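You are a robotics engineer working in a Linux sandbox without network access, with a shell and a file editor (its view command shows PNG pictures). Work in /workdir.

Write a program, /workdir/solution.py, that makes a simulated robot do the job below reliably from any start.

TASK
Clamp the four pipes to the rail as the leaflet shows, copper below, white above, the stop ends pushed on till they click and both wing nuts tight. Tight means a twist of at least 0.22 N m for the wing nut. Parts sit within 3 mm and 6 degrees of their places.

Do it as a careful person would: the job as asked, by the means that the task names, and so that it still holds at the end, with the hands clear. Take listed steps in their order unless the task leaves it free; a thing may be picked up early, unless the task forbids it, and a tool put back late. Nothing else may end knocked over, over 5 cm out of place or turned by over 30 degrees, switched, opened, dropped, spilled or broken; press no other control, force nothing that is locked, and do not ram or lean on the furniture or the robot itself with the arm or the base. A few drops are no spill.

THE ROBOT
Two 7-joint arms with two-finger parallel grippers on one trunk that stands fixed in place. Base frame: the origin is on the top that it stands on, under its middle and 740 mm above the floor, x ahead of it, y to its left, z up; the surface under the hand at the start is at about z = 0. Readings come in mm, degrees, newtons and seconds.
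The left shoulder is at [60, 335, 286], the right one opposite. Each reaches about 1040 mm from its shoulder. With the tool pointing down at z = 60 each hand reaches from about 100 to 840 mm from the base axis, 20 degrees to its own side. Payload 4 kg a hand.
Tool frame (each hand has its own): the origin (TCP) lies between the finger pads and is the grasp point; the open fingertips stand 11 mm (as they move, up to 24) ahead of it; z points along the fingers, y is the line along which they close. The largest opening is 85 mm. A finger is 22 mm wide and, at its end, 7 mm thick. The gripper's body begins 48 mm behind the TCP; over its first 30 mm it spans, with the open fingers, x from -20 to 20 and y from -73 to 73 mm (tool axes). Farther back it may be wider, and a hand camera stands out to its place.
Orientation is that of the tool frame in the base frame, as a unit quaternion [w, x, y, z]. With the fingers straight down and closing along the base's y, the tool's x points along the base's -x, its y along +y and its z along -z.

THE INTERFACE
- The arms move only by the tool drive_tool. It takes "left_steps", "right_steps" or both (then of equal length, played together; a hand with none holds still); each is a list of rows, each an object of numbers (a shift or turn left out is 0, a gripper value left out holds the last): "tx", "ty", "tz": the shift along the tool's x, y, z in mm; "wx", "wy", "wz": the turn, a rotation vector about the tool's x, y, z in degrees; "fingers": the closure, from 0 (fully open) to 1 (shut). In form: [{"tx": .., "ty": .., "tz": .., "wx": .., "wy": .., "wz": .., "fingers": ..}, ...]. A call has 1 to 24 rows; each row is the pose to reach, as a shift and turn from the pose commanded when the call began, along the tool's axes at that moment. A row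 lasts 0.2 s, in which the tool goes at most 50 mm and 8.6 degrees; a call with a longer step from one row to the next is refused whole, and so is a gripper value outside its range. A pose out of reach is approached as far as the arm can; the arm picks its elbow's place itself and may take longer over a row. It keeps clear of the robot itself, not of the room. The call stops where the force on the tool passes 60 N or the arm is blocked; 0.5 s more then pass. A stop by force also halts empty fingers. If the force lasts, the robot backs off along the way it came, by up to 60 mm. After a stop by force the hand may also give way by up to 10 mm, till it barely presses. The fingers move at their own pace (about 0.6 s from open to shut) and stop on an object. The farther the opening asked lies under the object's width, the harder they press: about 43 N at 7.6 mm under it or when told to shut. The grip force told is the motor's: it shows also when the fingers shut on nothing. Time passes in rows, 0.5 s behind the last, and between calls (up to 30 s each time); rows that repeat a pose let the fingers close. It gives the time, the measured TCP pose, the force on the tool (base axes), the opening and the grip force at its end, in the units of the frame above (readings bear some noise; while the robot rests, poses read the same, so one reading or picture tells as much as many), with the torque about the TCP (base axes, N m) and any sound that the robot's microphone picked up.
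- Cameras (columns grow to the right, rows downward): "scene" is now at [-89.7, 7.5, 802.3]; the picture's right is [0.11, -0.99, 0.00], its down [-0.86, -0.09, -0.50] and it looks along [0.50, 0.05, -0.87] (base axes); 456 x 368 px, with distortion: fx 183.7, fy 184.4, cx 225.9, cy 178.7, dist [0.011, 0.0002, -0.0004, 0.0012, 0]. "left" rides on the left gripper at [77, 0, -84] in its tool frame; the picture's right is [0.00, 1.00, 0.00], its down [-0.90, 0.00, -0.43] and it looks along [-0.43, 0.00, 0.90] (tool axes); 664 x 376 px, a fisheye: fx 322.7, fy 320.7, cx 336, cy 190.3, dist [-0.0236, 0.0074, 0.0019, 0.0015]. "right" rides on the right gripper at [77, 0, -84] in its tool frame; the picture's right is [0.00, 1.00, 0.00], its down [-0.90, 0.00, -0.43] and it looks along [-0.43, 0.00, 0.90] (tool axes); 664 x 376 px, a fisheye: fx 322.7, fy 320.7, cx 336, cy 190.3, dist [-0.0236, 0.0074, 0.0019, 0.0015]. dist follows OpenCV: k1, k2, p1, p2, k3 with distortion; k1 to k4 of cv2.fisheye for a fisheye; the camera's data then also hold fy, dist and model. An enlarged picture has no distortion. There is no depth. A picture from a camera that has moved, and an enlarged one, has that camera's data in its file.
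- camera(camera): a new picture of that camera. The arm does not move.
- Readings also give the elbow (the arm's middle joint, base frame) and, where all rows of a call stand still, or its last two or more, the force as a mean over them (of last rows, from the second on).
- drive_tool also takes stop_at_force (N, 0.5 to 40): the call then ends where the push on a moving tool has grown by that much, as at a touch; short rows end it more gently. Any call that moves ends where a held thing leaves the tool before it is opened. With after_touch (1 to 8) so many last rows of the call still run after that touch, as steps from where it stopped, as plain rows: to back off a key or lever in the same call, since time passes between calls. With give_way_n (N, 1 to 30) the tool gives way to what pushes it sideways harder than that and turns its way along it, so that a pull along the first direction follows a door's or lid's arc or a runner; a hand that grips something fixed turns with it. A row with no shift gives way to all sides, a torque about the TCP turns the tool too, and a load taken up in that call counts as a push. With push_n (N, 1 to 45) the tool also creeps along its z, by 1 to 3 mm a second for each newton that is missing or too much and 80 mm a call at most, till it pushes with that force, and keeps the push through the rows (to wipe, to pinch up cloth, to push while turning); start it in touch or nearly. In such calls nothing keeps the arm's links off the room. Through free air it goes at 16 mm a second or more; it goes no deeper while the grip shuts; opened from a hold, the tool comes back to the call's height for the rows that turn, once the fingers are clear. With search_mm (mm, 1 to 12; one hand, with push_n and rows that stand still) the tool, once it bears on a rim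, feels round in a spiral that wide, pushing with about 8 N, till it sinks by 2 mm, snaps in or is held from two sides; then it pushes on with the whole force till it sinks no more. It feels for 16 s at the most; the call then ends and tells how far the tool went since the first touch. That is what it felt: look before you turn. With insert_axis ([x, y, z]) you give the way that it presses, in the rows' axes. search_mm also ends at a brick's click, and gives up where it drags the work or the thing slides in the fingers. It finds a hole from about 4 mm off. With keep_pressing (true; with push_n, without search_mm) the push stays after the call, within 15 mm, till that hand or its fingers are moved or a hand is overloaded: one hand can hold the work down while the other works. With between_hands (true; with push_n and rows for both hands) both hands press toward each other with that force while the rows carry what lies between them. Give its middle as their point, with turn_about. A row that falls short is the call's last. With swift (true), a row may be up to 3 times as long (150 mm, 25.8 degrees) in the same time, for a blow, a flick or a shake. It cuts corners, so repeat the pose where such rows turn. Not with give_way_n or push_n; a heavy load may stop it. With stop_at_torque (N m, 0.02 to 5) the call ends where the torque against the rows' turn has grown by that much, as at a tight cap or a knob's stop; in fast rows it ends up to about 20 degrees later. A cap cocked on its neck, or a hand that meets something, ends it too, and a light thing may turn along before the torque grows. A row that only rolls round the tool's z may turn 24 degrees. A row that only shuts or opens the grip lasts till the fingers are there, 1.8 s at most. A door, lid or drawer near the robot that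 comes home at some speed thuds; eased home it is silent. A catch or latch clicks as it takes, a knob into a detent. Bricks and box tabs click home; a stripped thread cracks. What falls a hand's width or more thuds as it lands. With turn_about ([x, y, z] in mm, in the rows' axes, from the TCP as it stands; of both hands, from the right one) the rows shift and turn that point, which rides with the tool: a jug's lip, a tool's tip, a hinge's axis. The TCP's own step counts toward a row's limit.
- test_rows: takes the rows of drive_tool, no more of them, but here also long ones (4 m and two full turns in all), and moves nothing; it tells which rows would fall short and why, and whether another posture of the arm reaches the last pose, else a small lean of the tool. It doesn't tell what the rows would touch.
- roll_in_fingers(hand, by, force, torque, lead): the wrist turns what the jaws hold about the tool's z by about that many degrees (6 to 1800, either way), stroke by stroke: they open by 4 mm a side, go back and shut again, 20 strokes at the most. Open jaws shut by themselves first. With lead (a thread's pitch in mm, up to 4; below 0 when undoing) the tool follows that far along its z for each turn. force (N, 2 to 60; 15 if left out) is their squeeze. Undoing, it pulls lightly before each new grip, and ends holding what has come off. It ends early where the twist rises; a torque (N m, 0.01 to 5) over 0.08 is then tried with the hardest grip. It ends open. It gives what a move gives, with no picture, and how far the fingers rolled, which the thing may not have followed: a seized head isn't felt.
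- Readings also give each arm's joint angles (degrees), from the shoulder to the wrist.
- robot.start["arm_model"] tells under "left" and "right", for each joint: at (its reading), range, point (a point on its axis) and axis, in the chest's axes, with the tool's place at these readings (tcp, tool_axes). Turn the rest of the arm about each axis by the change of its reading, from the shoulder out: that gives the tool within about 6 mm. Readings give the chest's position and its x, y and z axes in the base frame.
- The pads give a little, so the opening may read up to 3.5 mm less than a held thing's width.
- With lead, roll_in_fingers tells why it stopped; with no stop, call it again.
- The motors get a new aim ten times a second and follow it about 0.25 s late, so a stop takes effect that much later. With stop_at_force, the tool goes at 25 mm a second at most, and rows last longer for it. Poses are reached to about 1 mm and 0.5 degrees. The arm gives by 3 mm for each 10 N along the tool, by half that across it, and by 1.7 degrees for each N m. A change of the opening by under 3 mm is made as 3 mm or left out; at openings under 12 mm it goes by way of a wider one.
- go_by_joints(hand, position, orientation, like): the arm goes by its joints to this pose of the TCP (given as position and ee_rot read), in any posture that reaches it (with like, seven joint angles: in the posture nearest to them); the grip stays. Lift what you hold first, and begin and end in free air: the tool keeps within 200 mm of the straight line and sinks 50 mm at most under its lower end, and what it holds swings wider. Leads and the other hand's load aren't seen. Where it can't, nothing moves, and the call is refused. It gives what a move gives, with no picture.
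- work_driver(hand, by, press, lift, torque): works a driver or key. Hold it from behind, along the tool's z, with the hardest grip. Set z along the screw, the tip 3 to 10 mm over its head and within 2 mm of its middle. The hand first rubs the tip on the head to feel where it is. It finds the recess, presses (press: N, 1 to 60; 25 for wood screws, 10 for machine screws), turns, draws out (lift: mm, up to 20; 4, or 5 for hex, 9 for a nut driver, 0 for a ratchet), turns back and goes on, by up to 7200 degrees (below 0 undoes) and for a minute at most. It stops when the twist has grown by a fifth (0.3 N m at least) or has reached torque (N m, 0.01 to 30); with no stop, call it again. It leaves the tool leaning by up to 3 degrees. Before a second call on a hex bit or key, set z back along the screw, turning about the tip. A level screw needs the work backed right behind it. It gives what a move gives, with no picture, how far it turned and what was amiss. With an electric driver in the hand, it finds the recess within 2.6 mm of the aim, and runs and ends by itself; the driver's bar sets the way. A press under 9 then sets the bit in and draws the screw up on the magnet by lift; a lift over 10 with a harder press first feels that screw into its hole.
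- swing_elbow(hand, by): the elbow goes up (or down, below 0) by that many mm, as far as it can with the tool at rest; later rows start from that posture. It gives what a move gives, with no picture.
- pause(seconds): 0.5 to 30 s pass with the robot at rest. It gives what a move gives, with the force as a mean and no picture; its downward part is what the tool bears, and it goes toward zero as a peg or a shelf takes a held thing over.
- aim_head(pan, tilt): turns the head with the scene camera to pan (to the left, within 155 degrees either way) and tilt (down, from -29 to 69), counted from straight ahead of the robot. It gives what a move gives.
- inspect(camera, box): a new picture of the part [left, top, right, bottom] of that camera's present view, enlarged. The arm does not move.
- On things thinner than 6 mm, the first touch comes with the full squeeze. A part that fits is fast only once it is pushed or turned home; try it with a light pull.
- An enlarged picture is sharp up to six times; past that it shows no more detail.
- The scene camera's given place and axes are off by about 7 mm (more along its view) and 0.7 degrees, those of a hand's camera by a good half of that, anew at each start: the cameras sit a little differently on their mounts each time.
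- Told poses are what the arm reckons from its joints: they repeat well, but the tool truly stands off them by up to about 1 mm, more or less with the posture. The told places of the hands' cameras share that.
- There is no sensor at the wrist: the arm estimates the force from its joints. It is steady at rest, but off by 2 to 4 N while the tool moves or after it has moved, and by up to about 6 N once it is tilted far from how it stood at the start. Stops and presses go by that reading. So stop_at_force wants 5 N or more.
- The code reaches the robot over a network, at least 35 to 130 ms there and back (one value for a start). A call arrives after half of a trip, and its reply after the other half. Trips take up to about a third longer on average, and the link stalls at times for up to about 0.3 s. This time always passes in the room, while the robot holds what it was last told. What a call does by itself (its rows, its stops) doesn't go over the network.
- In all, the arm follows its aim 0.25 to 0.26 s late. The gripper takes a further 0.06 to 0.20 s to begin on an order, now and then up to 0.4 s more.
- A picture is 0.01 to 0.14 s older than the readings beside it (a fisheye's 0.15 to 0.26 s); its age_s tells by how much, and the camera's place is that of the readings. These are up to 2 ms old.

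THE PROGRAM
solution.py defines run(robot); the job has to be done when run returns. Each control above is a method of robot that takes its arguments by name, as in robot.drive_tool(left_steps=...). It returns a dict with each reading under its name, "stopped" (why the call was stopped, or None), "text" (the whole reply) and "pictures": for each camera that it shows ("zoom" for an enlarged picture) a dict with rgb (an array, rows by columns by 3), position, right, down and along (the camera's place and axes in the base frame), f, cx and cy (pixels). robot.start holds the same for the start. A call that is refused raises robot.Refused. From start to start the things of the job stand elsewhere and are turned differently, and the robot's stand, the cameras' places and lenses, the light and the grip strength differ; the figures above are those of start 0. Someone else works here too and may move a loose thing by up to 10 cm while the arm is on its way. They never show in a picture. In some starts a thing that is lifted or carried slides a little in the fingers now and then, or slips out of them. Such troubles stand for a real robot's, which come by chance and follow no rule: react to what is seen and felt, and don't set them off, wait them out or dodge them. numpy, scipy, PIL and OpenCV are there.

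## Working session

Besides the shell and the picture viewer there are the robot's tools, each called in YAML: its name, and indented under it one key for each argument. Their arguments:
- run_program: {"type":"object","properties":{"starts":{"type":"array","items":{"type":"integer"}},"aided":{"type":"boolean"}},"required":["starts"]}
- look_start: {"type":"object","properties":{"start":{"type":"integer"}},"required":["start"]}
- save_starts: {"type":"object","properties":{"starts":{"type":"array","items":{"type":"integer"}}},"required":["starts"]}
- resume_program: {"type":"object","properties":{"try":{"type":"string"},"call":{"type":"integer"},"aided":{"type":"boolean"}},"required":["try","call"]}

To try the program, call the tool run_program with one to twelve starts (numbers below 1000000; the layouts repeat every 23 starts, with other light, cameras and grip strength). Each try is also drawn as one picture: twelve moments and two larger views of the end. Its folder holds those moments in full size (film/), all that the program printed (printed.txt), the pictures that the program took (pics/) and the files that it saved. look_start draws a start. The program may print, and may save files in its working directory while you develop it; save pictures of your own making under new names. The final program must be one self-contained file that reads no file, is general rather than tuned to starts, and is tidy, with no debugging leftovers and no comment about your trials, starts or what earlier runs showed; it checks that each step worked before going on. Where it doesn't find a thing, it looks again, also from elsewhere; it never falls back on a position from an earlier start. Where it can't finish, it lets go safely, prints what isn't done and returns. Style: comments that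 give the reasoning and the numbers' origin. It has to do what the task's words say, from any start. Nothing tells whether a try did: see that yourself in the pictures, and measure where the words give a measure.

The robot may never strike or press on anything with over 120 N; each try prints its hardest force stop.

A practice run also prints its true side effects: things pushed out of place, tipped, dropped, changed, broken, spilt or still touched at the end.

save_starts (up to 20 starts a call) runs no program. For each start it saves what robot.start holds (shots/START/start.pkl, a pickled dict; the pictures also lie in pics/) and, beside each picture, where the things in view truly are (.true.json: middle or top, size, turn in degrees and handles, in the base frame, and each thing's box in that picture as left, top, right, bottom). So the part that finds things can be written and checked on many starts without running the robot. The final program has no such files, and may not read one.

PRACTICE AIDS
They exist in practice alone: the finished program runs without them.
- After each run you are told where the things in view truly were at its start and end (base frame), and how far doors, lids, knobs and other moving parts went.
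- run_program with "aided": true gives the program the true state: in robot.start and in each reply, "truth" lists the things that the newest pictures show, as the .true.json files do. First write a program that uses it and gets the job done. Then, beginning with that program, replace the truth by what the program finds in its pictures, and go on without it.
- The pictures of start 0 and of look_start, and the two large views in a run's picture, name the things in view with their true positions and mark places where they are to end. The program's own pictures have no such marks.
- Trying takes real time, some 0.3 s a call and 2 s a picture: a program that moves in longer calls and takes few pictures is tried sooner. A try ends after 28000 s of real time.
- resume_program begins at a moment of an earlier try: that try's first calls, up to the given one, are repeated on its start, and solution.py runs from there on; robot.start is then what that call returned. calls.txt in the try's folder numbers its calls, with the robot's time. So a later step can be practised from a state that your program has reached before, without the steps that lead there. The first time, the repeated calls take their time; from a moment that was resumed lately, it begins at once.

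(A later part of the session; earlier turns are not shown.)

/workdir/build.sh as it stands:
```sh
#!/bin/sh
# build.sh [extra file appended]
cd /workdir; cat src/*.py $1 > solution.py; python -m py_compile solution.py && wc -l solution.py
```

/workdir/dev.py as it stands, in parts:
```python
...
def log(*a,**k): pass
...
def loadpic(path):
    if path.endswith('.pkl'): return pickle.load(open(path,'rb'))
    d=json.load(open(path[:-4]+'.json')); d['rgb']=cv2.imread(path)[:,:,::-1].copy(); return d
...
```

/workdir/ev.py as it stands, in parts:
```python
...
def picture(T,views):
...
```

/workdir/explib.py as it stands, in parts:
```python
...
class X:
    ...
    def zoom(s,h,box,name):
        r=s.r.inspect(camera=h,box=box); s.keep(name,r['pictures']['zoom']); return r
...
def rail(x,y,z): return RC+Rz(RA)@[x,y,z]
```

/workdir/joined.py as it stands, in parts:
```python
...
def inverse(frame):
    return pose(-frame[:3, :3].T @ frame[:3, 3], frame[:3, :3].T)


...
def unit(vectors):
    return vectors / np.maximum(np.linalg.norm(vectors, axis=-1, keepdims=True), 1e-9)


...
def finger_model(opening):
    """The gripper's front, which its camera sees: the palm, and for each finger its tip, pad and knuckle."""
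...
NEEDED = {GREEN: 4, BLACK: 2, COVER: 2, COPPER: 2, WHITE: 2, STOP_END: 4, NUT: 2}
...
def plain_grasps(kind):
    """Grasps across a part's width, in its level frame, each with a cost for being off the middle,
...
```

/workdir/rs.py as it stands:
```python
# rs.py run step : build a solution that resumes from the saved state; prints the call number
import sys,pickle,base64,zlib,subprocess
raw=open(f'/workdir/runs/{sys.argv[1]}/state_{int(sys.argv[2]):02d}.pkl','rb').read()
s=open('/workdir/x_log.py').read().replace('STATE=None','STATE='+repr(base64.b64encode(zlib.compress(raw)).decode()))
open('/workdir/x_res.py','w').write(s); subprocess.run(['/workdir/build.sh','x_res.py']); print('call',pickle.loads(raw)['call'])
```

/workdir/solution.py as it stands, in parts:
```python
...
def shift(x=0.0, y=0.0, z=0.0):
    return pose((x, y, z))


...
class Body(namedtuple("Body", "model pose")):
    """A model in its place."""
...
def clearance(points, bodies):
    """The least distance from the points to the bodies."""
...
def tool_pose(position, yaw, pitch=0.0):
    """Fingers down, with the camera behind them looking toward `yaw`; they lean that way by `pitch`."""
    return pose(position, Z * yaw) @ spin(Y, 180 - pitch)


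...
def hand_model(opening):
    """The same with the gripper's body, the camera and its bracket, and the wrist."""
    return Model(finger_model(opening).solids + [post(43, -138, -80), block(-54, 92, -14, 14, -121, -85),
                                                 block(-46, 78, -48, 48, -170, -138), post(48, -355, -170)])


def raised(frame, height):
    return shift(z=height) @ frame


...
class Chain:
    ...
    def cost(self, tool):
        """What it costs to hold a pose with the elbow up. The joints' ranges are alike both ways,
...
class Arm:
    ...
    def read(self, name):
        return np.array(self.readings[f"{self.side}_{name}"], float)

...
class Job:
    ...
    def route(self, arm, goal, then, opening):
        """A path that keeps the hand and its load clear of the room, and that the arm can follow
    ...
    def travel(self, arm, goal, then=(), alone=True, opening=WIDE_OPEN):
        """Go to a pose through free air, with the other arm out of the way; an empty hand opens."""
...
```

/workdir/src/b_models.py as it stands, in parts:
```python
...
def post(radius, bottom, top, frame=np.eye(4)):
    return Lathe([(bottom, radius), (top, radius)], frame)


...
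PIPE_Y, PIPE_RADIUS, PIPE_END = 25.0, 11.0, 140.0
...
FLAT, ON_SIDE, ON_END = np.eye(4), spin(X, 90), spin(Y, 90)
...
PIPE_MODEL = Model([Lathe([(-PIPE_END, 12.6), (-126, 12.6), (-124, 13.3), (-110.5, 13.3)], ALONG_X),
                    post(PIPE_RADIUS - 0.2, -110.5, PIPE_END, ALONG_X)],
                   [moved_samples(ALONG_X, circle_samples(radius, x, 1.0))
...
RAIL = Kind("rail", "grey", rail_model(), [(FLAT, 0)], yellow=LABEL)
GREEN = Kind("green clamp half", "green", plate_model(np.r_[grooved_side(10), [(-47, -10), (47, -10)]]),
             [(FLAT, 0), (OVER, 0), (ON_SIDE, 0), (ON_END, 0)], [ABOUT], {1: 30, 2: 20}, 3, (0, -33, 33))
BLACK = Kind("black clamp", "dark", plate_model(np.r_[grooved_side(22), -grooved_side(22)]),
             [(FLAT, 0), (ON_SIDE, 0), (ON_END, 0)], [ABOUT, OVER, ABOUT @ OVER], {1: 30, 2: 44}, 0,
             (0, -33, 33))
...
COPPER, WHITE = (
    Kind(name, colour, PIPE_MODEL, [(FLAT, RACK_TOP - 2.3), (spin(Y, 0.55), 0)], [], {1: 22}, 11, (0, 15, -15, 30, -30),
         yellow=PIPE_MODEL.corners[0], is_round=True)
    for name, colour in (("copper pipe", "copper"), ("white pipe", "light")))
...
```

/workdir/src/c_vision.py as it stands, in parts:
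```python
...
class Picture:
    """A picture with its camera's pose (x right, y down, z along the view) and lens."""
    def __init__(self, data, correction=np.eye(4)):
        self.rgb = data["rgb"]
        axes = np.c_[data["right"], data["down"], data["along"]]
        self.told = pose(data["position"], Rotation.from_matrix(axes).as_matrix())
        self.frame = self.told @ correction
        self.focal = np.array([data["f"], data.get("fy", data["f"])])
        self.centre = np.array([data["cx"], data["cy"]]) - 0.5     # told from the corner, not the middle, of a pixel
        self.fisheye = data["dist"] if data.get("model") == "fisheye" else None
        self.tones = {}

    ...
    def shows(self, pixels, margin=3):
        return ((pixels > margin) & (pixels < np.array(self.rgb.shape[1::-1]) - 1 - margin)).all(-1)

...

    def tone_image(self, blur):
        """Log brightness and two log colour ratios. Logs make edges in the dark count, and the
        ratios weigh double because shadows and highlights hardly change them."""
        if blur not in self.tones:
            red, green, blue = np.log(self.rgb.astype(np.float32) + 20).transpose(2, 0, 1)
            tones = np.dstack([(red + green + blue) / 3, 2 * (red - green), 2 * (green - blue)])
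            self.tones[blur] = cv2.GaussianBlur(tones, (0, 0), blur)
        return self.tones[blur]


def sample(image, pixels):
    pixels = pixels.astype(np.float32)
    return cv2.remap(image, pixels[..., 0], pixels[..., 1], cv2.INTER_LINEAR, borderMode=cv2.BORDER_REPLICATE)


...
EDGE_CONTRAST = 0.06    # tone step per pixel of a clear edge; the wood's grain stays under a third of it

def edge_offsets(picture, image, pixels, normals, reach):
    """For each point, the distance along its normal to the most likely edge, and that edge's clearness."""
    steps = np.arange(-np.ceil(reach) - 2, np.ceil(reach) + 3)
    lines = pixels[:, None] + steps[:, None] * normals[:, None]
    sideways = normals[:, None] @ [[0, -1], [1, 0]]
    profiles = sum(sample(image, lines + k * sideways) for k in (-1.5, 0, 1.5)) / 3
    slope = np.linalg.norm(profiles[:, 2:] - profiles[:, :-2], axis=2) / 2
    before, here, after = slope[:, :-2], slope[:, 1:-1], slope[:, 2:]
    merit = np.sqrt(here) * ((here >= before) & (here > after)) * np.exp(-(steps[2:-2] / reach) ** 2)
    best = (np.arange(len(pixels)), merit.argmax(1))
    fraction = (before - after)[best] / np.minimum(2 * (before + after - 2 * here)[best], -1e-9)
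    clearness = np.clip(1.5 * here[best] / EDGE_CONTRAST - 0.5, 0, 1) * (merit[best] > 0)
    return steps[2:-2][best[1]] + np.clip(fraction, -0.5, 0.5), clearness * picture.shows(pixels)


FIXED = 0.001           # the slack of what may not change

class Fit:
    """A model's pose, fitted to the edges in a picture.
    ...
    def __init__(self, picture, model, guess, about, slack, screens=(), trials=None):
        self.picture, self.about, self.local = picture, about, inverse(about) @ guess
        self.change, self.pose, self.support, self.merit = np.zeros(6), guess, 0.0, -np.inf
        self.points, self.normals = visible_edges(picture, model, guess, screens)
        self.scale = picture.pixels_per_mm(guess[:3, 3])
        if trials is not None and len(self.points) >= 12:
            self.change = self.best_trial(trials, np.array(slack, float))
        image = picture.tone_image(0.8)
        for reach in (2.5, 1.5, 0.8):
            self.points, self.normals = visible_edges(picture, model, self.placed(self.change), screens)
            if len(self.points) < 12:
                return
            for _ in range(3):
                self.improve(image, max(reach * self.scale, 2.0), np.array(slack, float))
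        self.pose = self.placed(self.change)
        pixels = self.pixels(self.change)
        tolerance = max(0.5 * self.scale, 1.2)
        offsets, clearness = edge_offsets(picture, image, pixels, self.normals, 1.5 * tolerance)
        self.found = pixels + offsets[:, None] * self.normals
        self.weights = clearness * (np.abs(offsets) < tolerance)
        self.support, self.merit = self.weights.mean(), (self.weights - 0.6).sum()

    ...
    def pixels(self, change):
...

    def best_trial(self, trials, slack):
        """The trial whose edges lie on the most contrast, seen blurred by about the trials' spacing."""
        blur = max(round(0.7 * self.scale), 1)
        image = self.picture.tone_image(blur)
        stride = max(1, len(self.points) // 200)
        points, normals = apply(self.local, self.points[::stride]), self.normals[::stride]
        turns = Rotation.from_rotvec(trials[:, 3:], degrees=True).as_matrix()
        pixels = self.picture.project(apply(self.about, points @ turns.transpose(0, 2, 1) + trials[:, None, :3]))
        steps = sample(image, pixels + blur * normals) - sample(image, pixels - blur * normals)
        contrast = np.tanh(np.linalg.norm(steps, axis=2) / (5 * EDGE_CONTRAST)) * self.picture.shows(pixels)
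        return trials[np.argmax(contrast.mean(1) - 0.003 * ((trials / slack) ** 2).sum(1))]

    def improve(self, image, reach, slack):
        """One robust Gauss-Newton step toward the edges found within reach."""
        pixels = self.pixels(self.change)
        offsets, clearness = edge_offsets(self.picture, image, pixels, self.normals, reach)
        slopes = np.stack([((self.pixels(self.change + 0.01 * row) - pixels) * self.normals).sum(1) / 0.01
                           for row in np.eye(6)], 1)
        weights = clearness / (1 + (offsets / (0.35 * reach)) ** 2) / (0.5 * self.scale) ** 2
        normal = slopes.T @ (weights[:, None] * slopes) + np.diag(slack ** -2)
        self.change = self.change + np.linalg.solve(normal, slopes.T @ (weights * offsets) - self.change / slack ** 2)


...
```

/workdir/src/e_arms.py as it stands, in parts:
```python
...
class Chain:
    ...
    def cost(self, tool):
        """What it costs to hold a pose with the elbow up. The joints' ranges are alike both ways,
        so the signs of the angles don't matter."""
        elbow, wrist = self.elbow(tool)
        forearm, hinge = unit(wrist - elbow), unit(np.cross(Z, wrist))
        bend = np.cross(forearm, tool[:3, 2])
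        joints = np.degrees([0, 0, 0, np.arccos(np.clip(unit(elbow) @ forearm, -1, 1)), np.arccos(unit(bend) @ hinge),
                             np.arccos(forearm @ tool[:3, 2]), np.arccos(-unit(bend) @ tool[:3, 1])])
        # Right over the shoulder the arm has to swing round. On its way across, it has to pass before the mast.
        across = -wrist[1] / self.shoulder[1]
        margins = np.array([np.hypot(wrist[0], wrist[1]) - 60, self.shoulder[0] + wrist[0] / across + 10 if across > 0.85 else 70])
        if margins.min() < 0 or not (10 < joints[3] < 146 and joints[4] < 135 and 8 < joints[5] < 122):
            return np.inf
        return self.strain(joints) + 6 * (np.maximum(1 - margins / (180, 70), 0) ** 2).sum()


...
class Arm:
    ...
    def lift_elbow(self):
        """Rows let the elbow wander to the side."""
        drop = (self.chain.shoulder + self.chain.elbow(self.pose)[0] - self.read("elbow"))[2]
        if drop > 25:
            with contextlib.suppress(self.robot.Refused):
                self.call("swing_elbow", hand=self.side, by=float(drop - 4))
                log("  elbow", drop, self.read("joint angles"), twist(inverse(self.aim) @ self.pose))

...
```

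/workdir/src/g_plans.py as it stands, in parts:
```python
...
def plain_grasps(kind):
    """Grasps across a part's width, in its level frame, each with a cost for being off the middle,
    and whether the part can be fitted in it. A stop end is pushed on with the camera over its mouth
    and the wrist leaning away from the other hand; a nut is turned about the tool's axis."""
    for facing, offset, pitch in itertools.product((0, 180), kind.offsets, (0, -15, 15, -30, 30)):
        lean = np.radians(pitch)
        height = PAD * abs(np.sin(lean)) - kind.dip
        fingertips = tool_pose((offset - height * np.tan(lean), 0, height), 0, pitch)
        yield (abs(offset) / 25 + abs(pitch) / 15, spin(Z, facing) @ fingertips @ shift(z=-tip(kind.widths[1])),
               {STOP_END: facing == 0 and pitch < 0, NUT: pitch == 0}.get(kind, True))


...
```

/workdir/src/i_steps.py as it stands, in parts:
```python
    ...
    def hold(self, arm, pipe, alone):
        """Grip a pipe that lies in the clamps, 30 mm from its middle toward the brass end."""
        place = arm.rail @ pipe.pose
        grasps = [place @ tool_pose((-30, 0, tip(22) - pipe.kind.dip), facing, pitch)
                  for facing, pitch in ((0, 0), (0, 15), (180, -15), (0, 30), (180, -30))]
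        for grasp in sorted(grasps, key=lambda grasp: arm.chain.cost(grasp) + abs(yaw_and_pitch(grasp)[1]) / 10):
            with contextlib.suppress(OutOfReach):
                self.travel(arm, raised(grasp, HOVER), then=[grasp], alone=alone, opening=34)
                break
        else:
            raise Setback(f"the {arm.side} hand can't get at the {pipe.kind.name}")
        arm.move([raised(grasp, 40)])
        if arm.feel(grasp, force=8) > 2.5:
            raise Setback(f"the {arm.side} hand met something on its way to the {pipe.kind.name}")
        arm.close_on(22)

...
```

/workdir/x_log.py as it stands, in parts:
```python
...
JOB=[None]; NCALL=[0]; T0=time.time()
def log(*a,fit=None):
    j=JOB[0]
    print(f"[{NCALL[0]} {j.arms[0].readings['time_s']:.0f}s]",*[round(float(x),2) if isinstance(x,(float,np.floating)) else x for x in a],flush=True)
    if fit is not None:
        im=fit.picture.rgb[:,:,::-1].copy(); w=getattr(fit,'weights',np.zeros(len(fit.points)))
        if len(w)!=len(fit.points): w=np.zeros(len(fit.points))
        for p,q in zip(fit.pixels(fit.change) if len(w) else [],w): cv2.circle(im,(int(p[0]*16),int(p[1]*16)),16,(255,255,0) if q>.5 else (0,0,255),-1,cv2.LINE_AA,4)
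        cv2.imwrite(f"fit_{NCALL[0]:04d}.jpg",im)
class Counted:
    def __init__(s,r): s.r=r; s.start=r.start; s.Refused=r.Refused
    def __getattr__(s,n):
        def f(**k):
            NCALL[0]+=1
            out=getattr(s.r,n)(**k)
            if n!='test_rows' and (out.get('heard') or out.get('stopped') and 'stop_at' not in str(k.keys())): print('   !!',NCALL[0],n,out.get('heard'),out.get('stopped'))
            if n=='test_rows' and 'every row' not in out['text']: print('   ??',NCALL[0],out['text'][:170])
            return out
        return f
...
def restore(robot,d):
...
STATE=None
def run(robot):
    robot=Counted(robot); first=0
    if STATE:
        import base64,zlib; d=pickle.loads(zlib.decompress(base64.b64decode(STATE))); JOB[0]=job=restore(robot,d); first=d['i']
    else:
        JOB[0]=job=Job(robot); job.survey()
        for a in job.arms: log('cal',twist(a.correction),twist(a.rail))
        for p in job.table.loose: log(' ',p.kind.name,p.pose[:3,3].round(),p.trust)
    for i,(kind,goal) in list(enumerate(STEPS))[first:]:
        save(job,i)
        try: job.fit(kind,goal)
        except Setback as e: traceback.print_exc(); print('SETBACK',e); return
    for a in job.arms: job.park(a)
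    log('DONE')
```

View /workdir/o.png

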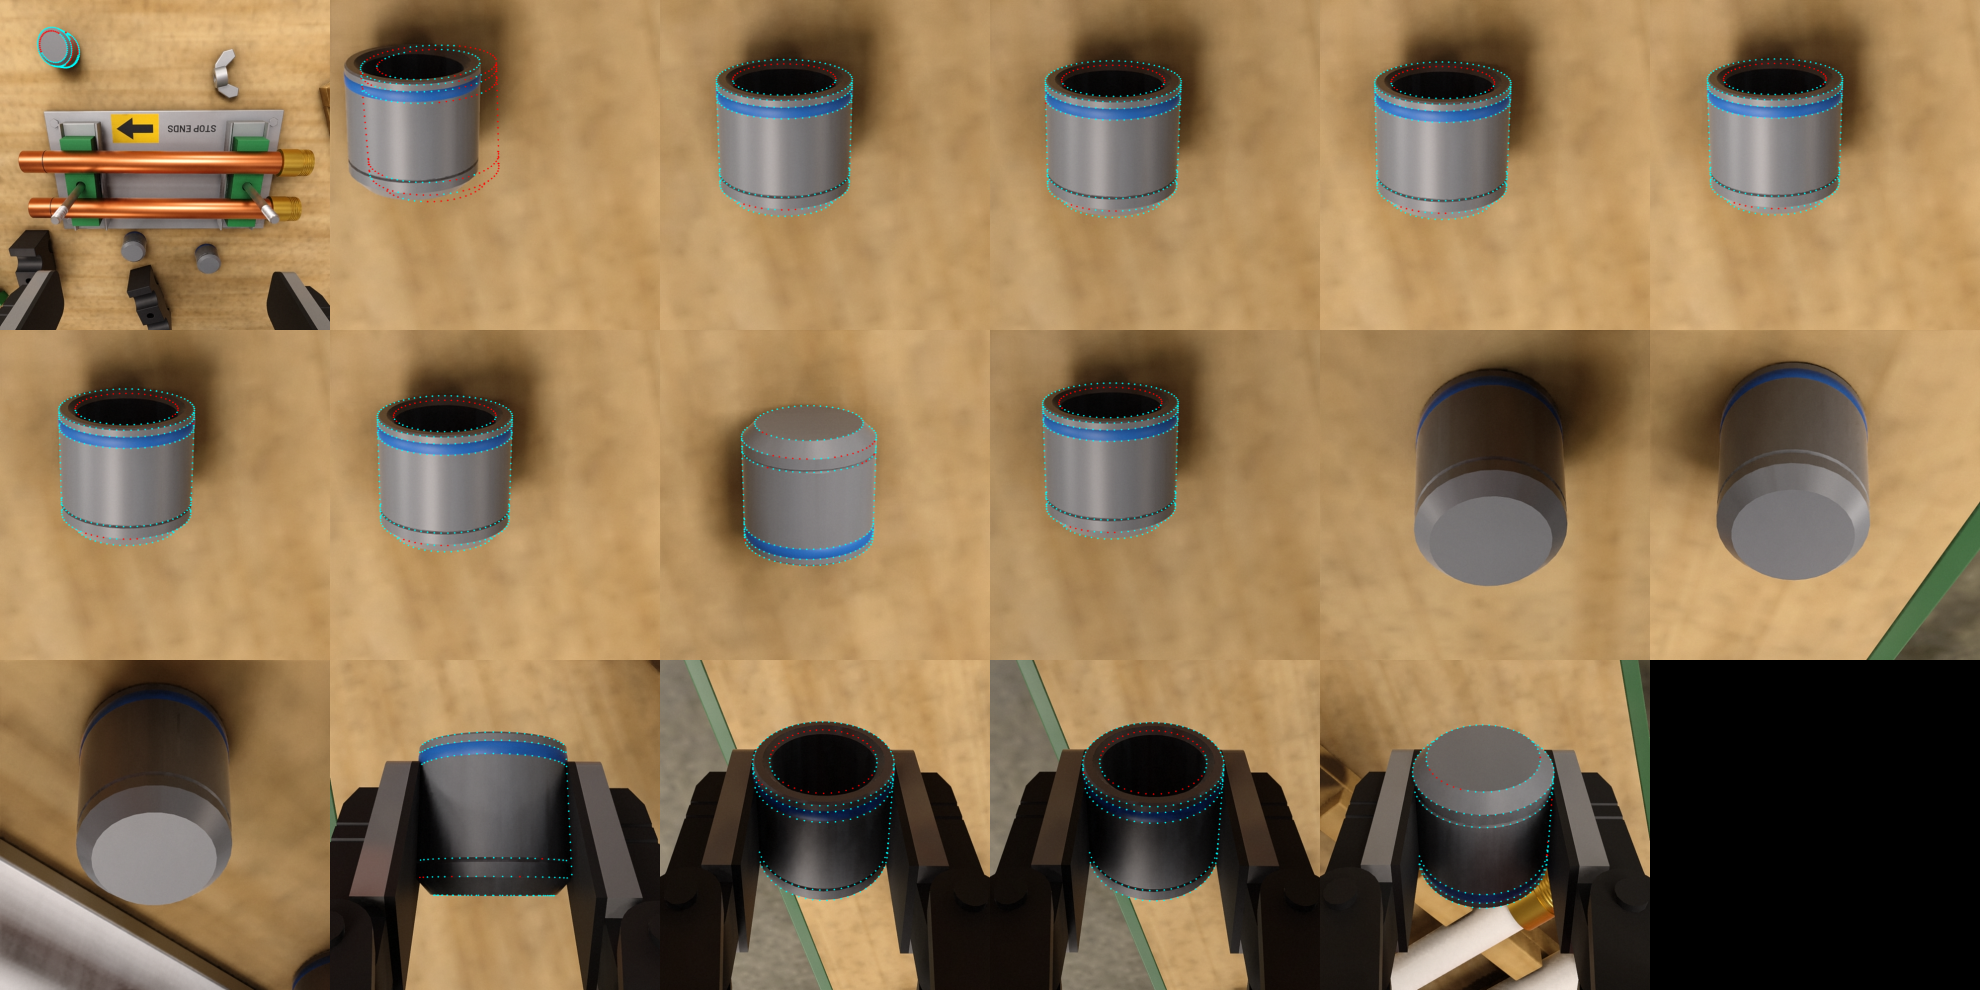

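```bash
cd /workdir && sed -i 's/^def run(robot):/def run(robot):\n    if "debug" in globals(): return debug(robot)/' x_log.py && cat > dbg.sh <<'E'
#!/bin/sh
# dbg.sh run step : resume state + debug() from x_dbg.py
cd /workdir; python rs.py $1 $2; cat x_dbg.py >> solution.py
E
chmod +x dbg.sh; cat > x_dbg.py <<'E'
def debug(robot):
    import base64,zlib; robot=Counted(robot); JOB[0]=job=restore(robot,pickle.loads(zlib.decompress(base64.b64decode(STATE))))
    L,R=job.arms; rail=L.rail; up=45
    for pp in (0,-8):
      for y in (25,):
        cap=rail@shift(132,y,42+up)
        job.travel(L,cap@tool_pose((0,0,13),0,pp),opening=30)
        print('left',pp,y,L.read('joint angles'),L.chain.cost(L.aim))
        for x,facing,pitch in ((-30,0,0),(-45,0,0),(-15,0,0),(0,0,15),(-15,0,10),(15,0,15),(15,0,30),(-30,180,0),(0,180,-15),(0,180,-30),(-15,180,-15)):
            g=rail@shift(0,y,42+up)@tool_pose((x,0,13),facing,pitch)
            hv=raised(g,110)
            try: p=job.route(R,hv,[g],34); ok=True
            except OutOfReach: ok=False
            print('  ',x,facing,pitch,ok,R.chain.cost(g),clearance(Body(hand_model(34),g).points,[Body(hand_model(30),L.aim)]))
E
./dbg.sh 024_start0 4
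```

```text
1806 solution.py
call 133
```

resume_program:
  try: "024_start0"
  call: 133

```text
start 0: the program ran to its end; ended at 271 s after 31 calls; force stops 0; side effects: none; picture: runs/028_start0/film.png
truly, at the start (base frame, mm): green clamp half middle [205.0, 333.0, 10.0], turned 32.0 degrees; black middle clamp middle [217.0, -49.0, 22.0], turned 135.0 degrees; green clamp half middle [130.0, 1.0, 10.0], turned 160.0 degrees; clamp cover plate middle [318.0, 222.0, 16.0], turned 112.0 degrees; green clamp half middle [233.0, 76.0, 10.0], turned 139.0 degrees; black middle clamp middle [279.0, -191.0, 22.0], turned 153.0 degrees; green clamp half middle [107.0, 99.0, 10.0], turned 121.0 degrees; clamp cover plate middle [293.0, 285.0, 16.0], turned 112.0 degrees; copper pipe length middle [592.0, -220.0, 25.0], turned 161.0 degrees; copper pipe length middle [649.0, -239.0, 25.0], turned 161.0 degrees; white pipe length middle [706.0, -259.0, 25.0], turned 161.0 degrees; white pipe length middle [762.0, -278.0, 25.0], turned 161.0 degrees; wing nut middle [456.0, 177.0, 9.0], turned 128.0 degrees; wing nut middle [532.0, -48.0, 9.0], turned 58.0 degrees; pipe stop end middle [437.0, 79.0, 14.0], turned -179.0 degrees; pipe stop end middle [542.0, 88.0, 14.0], turned 120.0 degrees
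truly, at the end (base frame, mm): green clamp half middle [358.0, -17.0, 32.0], turned 135.0 degrees; black middle clamp middle [217.0, -49.0, 22.0], turned 135.0 degrees; green clamp half middle [130.0, 1.0, 10.0], turned 160.0 degrees; clamp cover plate middle [318.0, 222.0, 16.0], turned 112.0 degrees; green clamp half middle [477.0, -139.0, 32.0], turned 135.0 degrees; black middle clamp middle [279.0, -191.0, 22.0], turned 153.0 degrees; green clamp half middle [107.0, 99.0, 10.0], turned 121.0 degrees; clamp cover plate middle [293.0, 285.0, 16.0], turned 112.0 degrees; copper pipe length middle [436.0, -61.0, 42.0], turned 44.0 degrees; copper pipe length middle [400.0, -96.0, 42.0], turned 44.0 degrees; white pipe length middle [707.0, -259.0, 25.0], turned 161.0 degrees; white pipe length middle [763.0, -279.0, 25.0], turned 161.0 degrees; wing nut middle [456.0, 177.0, 9.0], turned 128.0 degrees; wing nut middle [532.0, -48.0, 9.0], turned 58.0 degrees; pipe stop end middle [437.0, 79.0, 14.0], turned -179.0 degrees; pipe stop end middle [542.0, 88.0, 14.0], turned 120.0 degrees
[134 250s]   elbow 65.15 [ 17.2  27.  -28.   89.9  13.8  66.5  -3.4] [ 0.35 -0.14  0.23 -0.18  0.07  0.1 ]
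left 0 25 [ 26.3  37.  -39.9 109.   32.4  45.9 -39. ] 0.0
   -30 0 0 True 0.0 16.308045596104392
   -45 0 0 True 0.0 30.0
   -15 0 0 True 0.0 1.3080463998591938
   0 0 15 True 0.0 10.147670140304427
   -15 0 10 True 0.0 16.888522004030136
   15 0 15 True 0.0 -4.850801356456799
   15 0 30 True 0.0 21.04267353804599
   -30 180 0 True 0.0 -13.725390886948901
   0 180 -15 True 0.0 -13.726983696063371
   0 180 -30 True 0.0919512030525221 3.1337091538651123
   -15 180 -15 True 0.0 -11.554454696669296
left -8 25 [ 25.6  33.2 -40.1 116.6  41.   36.  -48.2] 0.3381306541643295
   -30 0 0 True 0.0 28.670101661697387
   -45 0 0 True 0.0 30.0
   -15 0 0 True 0.0 13.724446287436493
   0 0 15 True 0.0 22.478534573068924
   -15 0 10 True 0.0 29.45686826045841
   15 0 15 True 0.0 7.513753082931252
   15 0 30 True 0.0 30.0
   -30 180 0 True 0.0 -8.099503949656707
   0 180 -15 True 0.0 -10.86713631289473
   0 180 -30 True 0.0919512030525221 18.419482977751578
   -15 180 -15 True 0.0 1.9835181039922531
```

```bash
cd /workdir && python - <<'E'
p='src/e_arms.py'; s=open(p).read()
old=s[s.index("        joints = np.degrees([0, 0, 0,"):s.index("        # Right over the shoulder the arm")]
new='''        cosines = [1, 1, 1, unit(elbow) @ forearm, unit(bend) @ hinge, forearm @ tool[:3, 2], -unit(bend) @ tool[:3, 1]]
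        joints = np.degrees(np.arccos(np.clip(cosines, -1, 1)))
'''
s=s.replace(old,new).replace("by=float(drop - 4)","by=float(drop + 10)"); open(p,'w').write(s)
p='src/g_plans.py'; s=open(p).read()
s=s.replace("facing == 0 and pitch < 0","facing == 0 and pitch <= 0").replace('''    and the wrist leaning away from the other hand;''','''    and the wrist not leaning toward the other hand;''')
open(p,'w').write(s)
p='src/i_steps.py'; s=open(p).read()
s=s.replace("for facing, pitch in ((0, 0), (0, 15), (180, -15), (0, 30), (180, -30))]","for facing, pitch in ((0, 8), (0, 15))]")
open(p,'w').write(s)
E
python rs.py 024_start0 4
```

```text
1806 solution.py
call 133
```

resume_program:
  try: "024_start0"
  call: 133

```text
start 0: the program ran to its end; ended at 560 s after 208 calls; force stops 0; side effects: ps pipe3 is still touched; picture: runs/029_start0/film.png
truly, at the start (base frame, mm): green clamp half middle [205.0, 333.0, 10.0], turned 32.0 degrees; black middle clamp middle [217.0, -49.0, 22.0], turned 135.0 degrees; green clamp half middle [130.0, 1.0, 10.0], turned 160.0 degrees; clamp cover plate middle [318.0, 222.0, 16.0], turned 112.0 degrees; green clamp half middle [233.0, 76.0, 10.0], turned 139.0 degrees; black middle clamp middle [279.0, -191.0, 22.0], turned 153.0 degrees; green clamp half middle [107.0, 99.0, 10.0], turned 121.0 degrees; clamp cover plate middle [293.0, 285.0, 16.0], turned 112.0 degrees; copper pipe length middle [592.0, -220.0, 25.0], turned 161.0 degrees; copper pipe length middle [649.0, -239.0, 25.0], turned 161.0 degrees; white pipe length middle [706.0, -259.0, 25.0], turned 161.0 degrees; white pipe length middle [762.0, -278.0, 25.0], turned 161.0 degrees; wing nut middle [456.0, 177.0, 9.0], turned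 128.0 degrees; wing nut middle [532.0, -48.0, 9.0], turned 58.0 degrees; pipe stop end middle [437.0, 79.0, 14.0], turned -179.0 degrees; pipe stop end middle [542.0, 88.0, 14.0], turned 120.0 degrees
truly, at the end (base frame, mm): green clamp half middle [357.0, -17.0, 32.0], turned 135.0 degrees; black middle clamp middle [357.0, -17.0, 64.0], turned 135.0 degrees; green clamp half middle [130.0, 1.0, 10.0], turned 160.0 degrees; clamp cover plate middle [318.0, 222.0, 16.0], turned 112.0 degrees; black middle clamp middle [478.0, -138.0, 64.0], turned 135.0 degrees; green clamp half middle [107.0, 99.0, 10.0], turned 121.0 degrees; clamp cover plate middle [293.0, 285.0, 16.0], turned 112.0 degrees; copper pipe length middle [436.0, -61.0, 42.0], turned 45.0 degrees; copper pipe length middle [400.0, -96.0, 42.0], turned 45.0 degrees; white pipe length middle [435.0, -60.0, 86.0], turned 45.0 degrees; white pipe length middle [400.0, -95.0, 86.0], turned 45.0 degrees; wing nut middle [456.0, 177.0, 9.0], turned 128.0 degrees; wing nut middle [532.0, -48.0, 9.0], turned 58.0 degrees; pipe stop end middle [343.0, 32.0, 42.0], turned -135.0 degrees; pipe stop end middle [307.0, -2.0, 42.0], turned 44.0 degrees; pipe stop end middle [326.0, -116.0, 14.0], turned -163.0 degrees
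 [-1.68 -1.24 -0.   -0.   -0.    0.54]
[269 452s] pick right black clamp 1.31 [ 282.37 -183.93   47.96] [-117.05   15.  ] 50 True
[273 458s]   short 0.54 [ 1.2  1.  -0.3]
[278 463s] in hand black clamp 0.91 [-0.62 -0.26  1.22 -0.   -0.05 -0.  ] 30
[280 467s]   entry [0. 0.] 0.14 [ 1.3  0.9 -1.3]
[281 471s]   seat -0.26 [0.6 0.4 3.2]
[286 476s] review black clamp 0.87 [ 0.55 -0.25 -0.37  0.05] 0.94 [-1.11  0.68 -1.21  0.42  0.51  0.04]
SAVED 7 call 286 cpu 12 wall 274
[289 478s] examine black clamp 0.95 [ 0.63  0.44 -0.   -0.   -0.    0.06]
[289 478s] pick right black clamp 1.27 [222.25 -43.08  47.96] [-135.3   15. ] 50 True
[293 484s]   short -0.46 [0.5 2.1 0.1]
[298 489s] in hand black clamp 0.91 [-0.35 -0.13  0.24  0.    0.    0.  ] 30
[300 493s]   entry [0. 0.] 0.52 [ 2.  -0.2  0.6]
[301 498s]   seat 0.02 [1.4 2.1 1.5]
[306 501s] review black clamp 0.86 [ 0.12 -0.55  0.22 -0.01] 0.95 [ 1.    0.11 -1.25  0.44 -0.02  0.04]
SAVED 8 call 306 cpu 14 wall 308
[309 506s] examine white pipe 0.8 [-0.2   1.84  0.    0.   -0.    0.37]
[309 506s] pick right white pipe 0.97 [ 707.74 -259.52   38.19] [-108.99    0.  ] 42 True
[313 515s]   short 0.01 [ 1.4  0.7 -1.1]
[318 522s] in hand white pipe 0.82 [-0.   -0.05 -1.03  0.    1.64  0.  ] 22
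[321 528s]   seat 0.96 [-0.8  0.1  7. ]
[326 534s] review white pipe 0.87 [ 0.47 -0.13 -0.2  -0.04] 0.69 [ 0.44 -0.03 -1.44 -0.    0.2  -0.14]
SAVED 9 call 326 cpu 16 wall 349
[329 537s] examine white pipe 0.78 [ 0.52  0.59 -0.   -0.    0.   -0.2 ]
[329 537s] pick right white pipe 1.38 [ 764.98 -279.     38.19] [-109.01    0.  ] 42 True
[333 546s]   short -0.19 [-0.3  1.3  0.3]
[338 554s] in hand white pipe 0.97 [-0.   -0.2  -2.4   0.    0.19  0.  ] 22
[341 560s]   seat 2.13 [1.3 1.4 0.6]
Traceback (most recent call last):
  File "solution.py", line 1803, in run
    try: job.fit(kind,goal)
         ~~~~~~~^^^^^^^^^^^
  File "solution.py", line 1725, in fit
    {STOP_END: self.push_on, NUT: self.screw_on, COPPER: self.lay, WHITE: self.lay}.get(kind, self.thread)(plan)
    ~~~~~~~~~~~~~~~~~~~~~~~~~~~~~~~~~~~~~~~~~~~~~~~~~~~~~~~~~~~~~~~~~~~~~~~~~~~~~~~~~~~~~~~~~~~~~~~~~~~~~~^^^^^^
  File "solution.py", line 1575, in lay
    self.seat(plan.arm, target)
    ~~~~~~~~~^^^^^^^^^^^^^^^^^^
  File "solution.py", line 1556, in seat
    raise Setback(f"the {arm.load.kind.name} came to rest {short:.0f} mm off its height")
<run_path>.Setback: the white pipe came to rest 2 mm off its height
SETBACK the white pipe came to rest 2 mm off its height
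```

```bash
cd /workdir; cut -c1-200 runs/029_start0/printed.txt | head -75; ls runs/029_start0/fit* | tr '\n' ' '
```

```text
SAVED 4 call 133 cpu 0 wall 0
[134 251s]   elbow 65.15 [ 21.6  25.9 -21.2  90.   10.3  65.9  -0.4] [ 0.49 -0.7   0.13 -0.18  0.07  0.1 ]
[137 255s] examine stop end 0.95 [-0.    3.8   1.86 -1.69 -0.   -0.  ]
[137 255s] pick right stop end 6.77 [447.38  73.89  26.  ] [-204.56   45.  ] 50 False
[141 262s]   short 0.3 [0.6 2.  0.5]
[143 265s] set down 4.7 [650. -35.  15.] [-210.  -45.]
[146 270s] in hand stop end 0.96 [-0.   -0.28  0.33 -0.   -1.13  0.  ] 29
[148 275s]   short 0.44 [ 1.8  0.  -0.6]
[156 290s] examine stop end 0.9 [-0.07 -1.98 -0.    0.    0.   -0.06]
[156 290s] pick left stop end 1.02 [651.04 -33.32  27.93] [-210.06    0.  ] 50 True
[160 296s]   short -0.03 [1.1 2.1 1.8]
[165 302s] in hand stop end 0.84 [-0.53  0.18  0.36 -0.    0.38 -0.  ] 29
[175 320s]   mouth [0. 0.] -0.15 [0.9 0.7 1. ]
[176 321s]   push 7.57 2.12 1.77 0.35 None None
[177 322s]   push 8.42 4.17 2.69 0.71 None None
[178 323s]   push 9.55 6.71 5.09 1.2 None None
[179 324s]   push 12.31 5.79 6.29 1.2 None None
[180 325s]   push 15.21 7.63 7.85 0.57 None None
[181 326s]   push 15.91 10.11 8.27 0.49 None None
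[182 327s]   push 16.34 12.02 9.9 1.56 None None
[183 328s]   push 16.98 14.99 12.3 1.63 None None
[184 329s]   push 18.39 16.12 15.34 1.7 None None
   !! 185 drive_tool snap None
[185 330s]   push 21.93 14.42 16.9 1.63 snap None
[196 344s] review stop end 0.86 [ 0.59 -0.09 -0.01  0.  ] 0.85 [-0.57  0.19 -2.18  0.   -0.15  0.11]
SAVED 5 call 196 cpu 6 wall 104
[199 348s] examine stop end 0.86 [ 0.    1.18 -3.55  5.74 -0.   -0.  ]
[199 348s] pick right stop end 6.77 [543.78  76.46  26.  ] [-80.97 -45.  ] 50 False
[200 350s]   elbow 33.5 [ 14.1  47.7 -11.4  87.  -53.4  44.2 111.6] [-0.42 -0.07 -0.17 -0.08  0.    0.12]
[204 356s]   short 0.4 [ 1.7  0.6 -0.1]
[206 359s] set down 4.36 [510.   70.   14.8] [-60.  45.]
[209 364s] in hand stop end 0.9 [ 1.01 -0.23 -1.06  0.   -1.08  0.  ] 29
[211 369s]   short 0.31 [ 1.8 -0.5  0. ]
[219 383s] examine stop end 0.9 [ 0.1  -8.33  0.    0.   -0.   -0.63]
[219 383s] pick left stop end 3.02 [502.74  65.92  27.72] [-239.37    0.  ] 50 True
[220 385s]   elbow 26.96 [ 20.3  39.  -16.2  85.1  12.2  57.8  20. ] [-0.19 -0.18 -0.09  0.14 -0.03 -0.15]
[224 391s]   short 0.38 [0.4 0.6 2. ]
[229 395s] in hand stop end 0.82 [-0.02  0.2   1.04 -0.    0.3  -0.  ] 29
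[238 413s]   mouth [0. 0.] 0.12 [-0.3  2.8  0.3]
[239 414s]   push 6.31 4.31 3.33 1.06 None None
[240 415s]   push 6.88 5.65 5.59 1.49 None None
[241 416s]   push 7.44 7.21 8.84 1.49 None None
[242 417s]   push 8.86 7.99 9.55 1.56 None None
[243 418s]   push 12.04 8.06 10.18 0.99 None None
[244 419s]   push 14.51 11.03 11.74 0.14 None None
[245 420s]   push 14.66 15.2 13.15 0.28 None None
[246 420s]   push 14.51 17.32 14.36 1.2 None None
[247 422s]   push 15.57 19.3 16.48 1.41 None None
[248 422s]   push 15.86 22.27 19.23 1.91 None None
[249 423s]   push 16.28 26.51 23.69 2.33 None None
[250 424s]   push 16.42 29.69 26.8 2.48 None None
[251 425s]   push 18.54 28.7 29.56 2.47 None None
   !! 252 drive_tool snap None
[252 426s]   push 22.08 27.78 32.45 1.98 snap None
[259 437s]   elbow 81.5 [ 36.4  26.1 -23.3 103.7  12.4  53.  -19.9] [ 0.03 -0.24 -0.29 -0.06 -0.11  0.19]
[263 446s]   elbow 35.38 [ 43.6  27.1  27.2 102.9 -23.1  58.3 -50.8] [ 0.83 -0.47  0.52 -0.13 -0.16  0.07]
[266 450s] review stop end 0.87 [ 0.4  -0.23  0.25 -0.02] 0.86 [ 0.54  0.44 -2.    0.    0.21 -0.38]
SAVED 6 call 266 cpu 11 wall 240
[269 452s] examine black clamp 0.83 [-1.68 -1.24 -0.   -0.   -0.    0.54]
[269 452s] pick right black clamp 1.31 [ 282.37 -183.93   47.96] [-117.05   15.  ] 50 True
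[273 458s]   short 0.54 [ 1.2  1.  -0.3]
[278 463s] in hand black clamp 0.91 [-0.62 -0.26  1.22 -0.   -0.05 -0.  ] 30
[280 467s]   entry [0. 0.] 0.14 [ 1.3  0.9 -1.3]
[281 471s]   seat -0.26 [0.6 0.4 3.2]
[286 476s] review black clamp 0.87 [ 0.55 -0.25 -0.37  0.05] 0.94 [-1.11  0.68 -1.21  0.42  0.51  0.04]
SAVED 7 call 286 cpu 12 wall 274
[289 478s] examine black clamp 0.95 [ 0.63  0.44 -0.   -0.   -0.    0.06]
[289 478s] pick right black clamp 1.27 [222.25 -43.08  47.96] [-135.3   15. ] 50 True
[293 484s]   short -0.46 [0.5 2.1 0.1]
[298 489s] in hand black clamp 0.91 [-0.35 -0.13  0.24  0.    0.    0.  ] 30
[300 493s]   entry [0. 0.] 0.52 [ 2.  -0.2  0.6]
[301 498s]   seat 0.02 [1.4 2.1 1.5]
[306 501s] review black clamp 0.86 [ 0.12 -0.55  0.22 -0.01] 0.95 [ 1.    0.11 -1.25  0.44 -0.02  0.04]
SAVED 8 call 306 cpu 14 wall 308
[309 506s] examine white pipe 0.8 [-0.2   1.84  0.    0.   -0.    0.37]
runs/029_start0/fit_0137.jpg runs/029_start0/fit_0146.jpg runs/029_start0/fit_0156.jpg runs/029_start0/fit_0165.jpg runs/029_start0/fit_0196.jpg runs/029_start0/fit_0199.jpg runs/029_start0/fit_0209.jpg runs/029_start0/fit_0219.jpg runs/029_start0/fit_0229.jpg runs/029_start0/fit_0266.jpg runs/029_start0/fit_0269.jpg runs/029_start0/fit_0278.jpg runs/029_start0/fit_0286.jpg runs/029_start0/fit_0289.jpg runs/029_start0/fit_0298.jpg runs/029_start0/fit_0306.jpg runs/029_start0/fit_0309.jpg runs/029_start0/fit_0318.jpg runs/029_start0/fit_0326.jpg runs/029_start0/fit_0329.jpg runs/029_start0/fit_0338.jpg 
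```

```bash
cd /workdir && cp src/c_vision.py /tmp/c_old.py && python - <<'E'
p='src/c_vision.py'; s=open(p).read()
old=s[s.index("    def tone_image(self, blur):"):s.index("def sample(")]
new='''    def blurred(self, blur):
        if blur not in self.blurs:
            self.blurs[blur] = cv2.GaussianBlur(self.rgb.astype(np.float32), (0, 0), blur)
        return self.blurs[blur]


def tones(colours):
    """Log brightness and two log colour ratios. Logs make edges in the dark count, and the
    ratios weigh double because shadows and highlights hardly change them."""
    return np.log(colours + 20) @ np.float32([[1 / 3, 2, 0], [1 / 3, -2, 2], [1 / 3, 0, -2]])


'''
s=s.replace(old,new).replace("self.tones = {}","self.blurs = {}")
old=s[s.index("def edge_offsets("):s.index("FIXED = 0.001")]
new='''def edge_offsets(picture, pixels, normals, reach):
    """For each point, the distance along its normal to the most likely edge, and that edge's clearness."""
    steps = np.arange(-np.ceil(reach) - 2, np.ceil(reach) + 3)
    lines = pixels[:, None] + steps[:, None] * normals[:, None]
    sideways = normals[:, None] @ [[0, -1], [1, 0]]
    profiles = sum(sample(picture.blurred(0.8), lines + k * sideways) for k in (-1.5, 0, 1.5)) / 3
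    slope, rise = (np.linalg.norm(values[:, 2:] - values[:, :-2], axis=2) / 2 for values in (tones(profiles), profiles))
    before, here, after = slope[:, :-2], slope[:, 1:-1], slope[:, 2:]
    merit = np.sqrt(here) * ((here >= before) & (here > after)) * np.exp(-(steps[2:-2] / reach) ** 2)
    rows, best = np.arange(len(pixels)), merit.argmax(1)
    clearness = np.clip(1.5 * here[rows, best] / EDGE_CONTRAST - 0.5, 0, 1) * (merit[rows, best] > 0)
    # Logs draw a blurred edge toward its dark side, so its exact place is the peak of the plain slope.
    before, here, after = (np.log(rise[rows, best + k] + 0.1) for k in range(3))
    fraction = (before - after) / np.minimum(2 * (before + after - 2 * here), -0.1)
    return steps[2:-2][best] + np.clip(fraction, -1.5, 1.5), clearness * picture.shows(pixels)


'''
s=s.replace(old,new)
s=s.replace("        image = picture.tone_image(0.8)\n","").replace("self.improve(image, max","self.improve(max").replace("edge_offsets(picture, image, pixels","edge_offsets(picture, pixels").replace("edge_offsets(self.picture, image, pixels","edge_offsets(self.picture, pixels").replace("def improve(self, image, reach","def improve(self, reach")
s=s.replace("image = self.picture.tone_image(blur)","image = self.picture.blurred(blur)").replace("steps = sample(image, pixels + blur * normals) - sample(image, pixels - blur * normals)","steps = tones(sample(image, pixels + blur * normals)) - tones(sample(image, pixels - blur * normals))")
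open(p,'w').write(s)
p='src/b_models.py'; s=open(p).read()
s=s.replace("post(PIPE_RADIUS - 0.2, -110.5","post(PIPE_RADIUS, -110.5"); open(p,'w').write(s)
E
cat > t.py <<'E'
import sys
exec(open('dev.py').read())
if len(sys.argv)>1: exec(open('/tmp/c_old.py').read())
st=pickle.load(open('runs/024_start0/state_04.pkl','rb'))
def zooms(run): return sorted(glob.glob(f'runs/{run}/pics/*zoom.png'))
for run in ('024_start0','029_start0'):
  for fn in zooms(run)[(8 if run[:3]=='024' else 1):]:
    d=loadpic(fn); 
    side=0 if run[:3]=='029' and os.path.basename(fn)[:3] in LEFT else 1 if False else None
    out=[]
    for side in (0,1):
        corr,rail,mount=st['arms'][side][:3]; pic=Picture(d,corr); tool=pic.told@inverse(mount)
        if d['f']>700:
          for k in (GREEN,BLACK,COPPER):
            for c,r,s in plain_grasps(k):
              if c<1.4 and (k is not COPPER or c==0):
                for tw in (k.twins[:1] if k is not GREEN else [FLAT]):
                  f=Fit(pic,k.model,tool@inverse(r),tool@shift(z=12),[3 if k is not COPPER else FIXED,.7,3,FIXED,5,FIXED],[Body(finger_model(k.widths[1]),tool)])
                  out.append((f.merit,k.name,side,f.change,f.support))
    if out:
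        m=max(out,key=lambda o:o[0])
        if m[4]>.7: print(fn[-22:],*m[1:])
E
sed -i '/side=0 if run/d' t.py; python t.py old; echo; python t.py
```

```text
art0/pics/081_zoom.png green clamp half 1 [-1.08 -0.07  1.41  0.   -0.5  -0.  ] 0.97676086
art0/pics/106_zoom.png green clamp half 1 [ 0.46 -0.41  0.77 -0.   -0.35  0.  ] 0.9849455

art0/pics/081_zoom.png green clamp half 1 [-0.95 -0.07  1.25  0.   -0.45 -0.  ] 0.96116745
art0/pics/106_zoom.png green clamp half 1 [ 0.52 -0.41  0.7  -0.   -0.34  0.  ] 0.9715148
```

```bash
cd /workdir && sed -i "s/d\['f'\]>700/d['f']>200/" t.py; python t.py old; echo; python t.py
python - <<'E'
p='/workdir/x_log.py'; s=open(p).read()
s=s.replace("class Counted:",'''_oi=Fit.__init__
def _ni(self,*a): self.args=a; _oi(self,*a)
Fit.__init__=_ni
def mname(m):
    for k in [RAIL,*NEEDED]:
        if k.model is m: return k.name
    for o in range(90):
        if finger_model(o) is m: return o
def keepfit(f):
    p,m,g,ab,sl,*r=f.args
    pickle.dump(dict(png=cv2.imencode('.png',p.rgb)[1],pic={k:v for k,v in vars(p).items() if k not in ('rgb','blurs')},model=mname(m),rest=(g,ab,sl),
       screens=[(mname(b[0]),b[1]) for b in (r[0] if r else []) if mname(b[0]) is not None],trials=r[1] if len(r)>1 else None),open(f'fit_{NCALL[0]:04d}.pkl','wb'))
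class Counted:''').replace('''        cv2.imwrite(f"fit_''','''        keepfit(fit); cv2.imwrite(f"fit_''')
open(p,'w').write(s)
open('/workdir/dev.py','a').write('''
def loadfit(path):
    d=pickle.load(open(path,'rb')); p=Picture.__new__(Picture); vars(p).update(d['pic'],rgb=cv2.imdecode(d['png'],1),blurs={})
    M=lambda n: finger_model(n) if isinstance(n,int) else {k.name:k for k in [RAIL,*NEEDED]}[n].model
    return [p,M(d['model']),*d['rest'],[Body(M(n),q) for n,q in d['screens']],d['trials']]
''')
E
```

```text
art0/pics/081_zoom.png green clamp half 1 [-1.08 -0.07  1.41  0.   -0.5  -0.  ] 0.97676086
art0/pics/106_zoom.png green clamp half 1 [ 0.46 -0.41  0.77 -0.   -0.35  0.  ] 0.9849455
art0/pics/129_zoom.png copper pipe 1 [ 0.   -0.12  0.97  0.    0.18  0.  ] 1.0
art0/pics/151_zoom.png copper pipe 1 [ 0.   -0.11  1.27  0.    0.36  0.  ] 1.0
art0/pics/316_zoom.png black clamp 1 [-0.61 -0.26  1.23 -0.   -0.07 -0.  ] 0.9089791
art0/pics/337_zoom.png black clamp 1 [-0.35 -0.13  0.24  0.    0.    0.  ] 0.90740216
art0/pics/358_zoom.png copper pipe 1 [ 0.   -0.07  0.31  0.    1.58  0.  ] 0.80948657
art0/pics/379_zoom.png copper pipe 1 [-0.   -0.19 -0.88  0.    0.14  0.  ] 1.0

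art0/pics/081_zoom.png green clamp half 1 [-0.95 -0.07  1.25  0.   -0.45 -0.  ] 0.96116745
art0/pics/106_zoom.png green clamp half 1 [ 0.52 -0.41  0.7  -0.   -0.34  0.  ] 0.9715148
art0/pics/129_zoom.png copper pipe 1 [ 0.   -0.13  0.46  0.    0.53  0.  ] 0.9846154
art0/pics/151_zoom.png copper pipe 1 [ 0.   -0.13  0.57  0.    0.68  0.  ] 0.9975605
art0/pics/316_zoom.png black clamp 1 [-0.55 -0.26  1.13 -0.   -0.02 -0.  ] 0.9109717
art0/pics/337_zoom.png black clamp 1 [-0.22 -0.14  0.23  0.   -0.28  0.  ] 0.9395983
art0/pics/358_zoom.png copper pipe 1 [ 0.   -0.04  0.31  0.    1.42  0.  ] 0.8515436
art0/pics/379_zoom.png copper pipe 1 [-0.   -0.18 -0.6   0.    0.34  0.  ] 1.0
```

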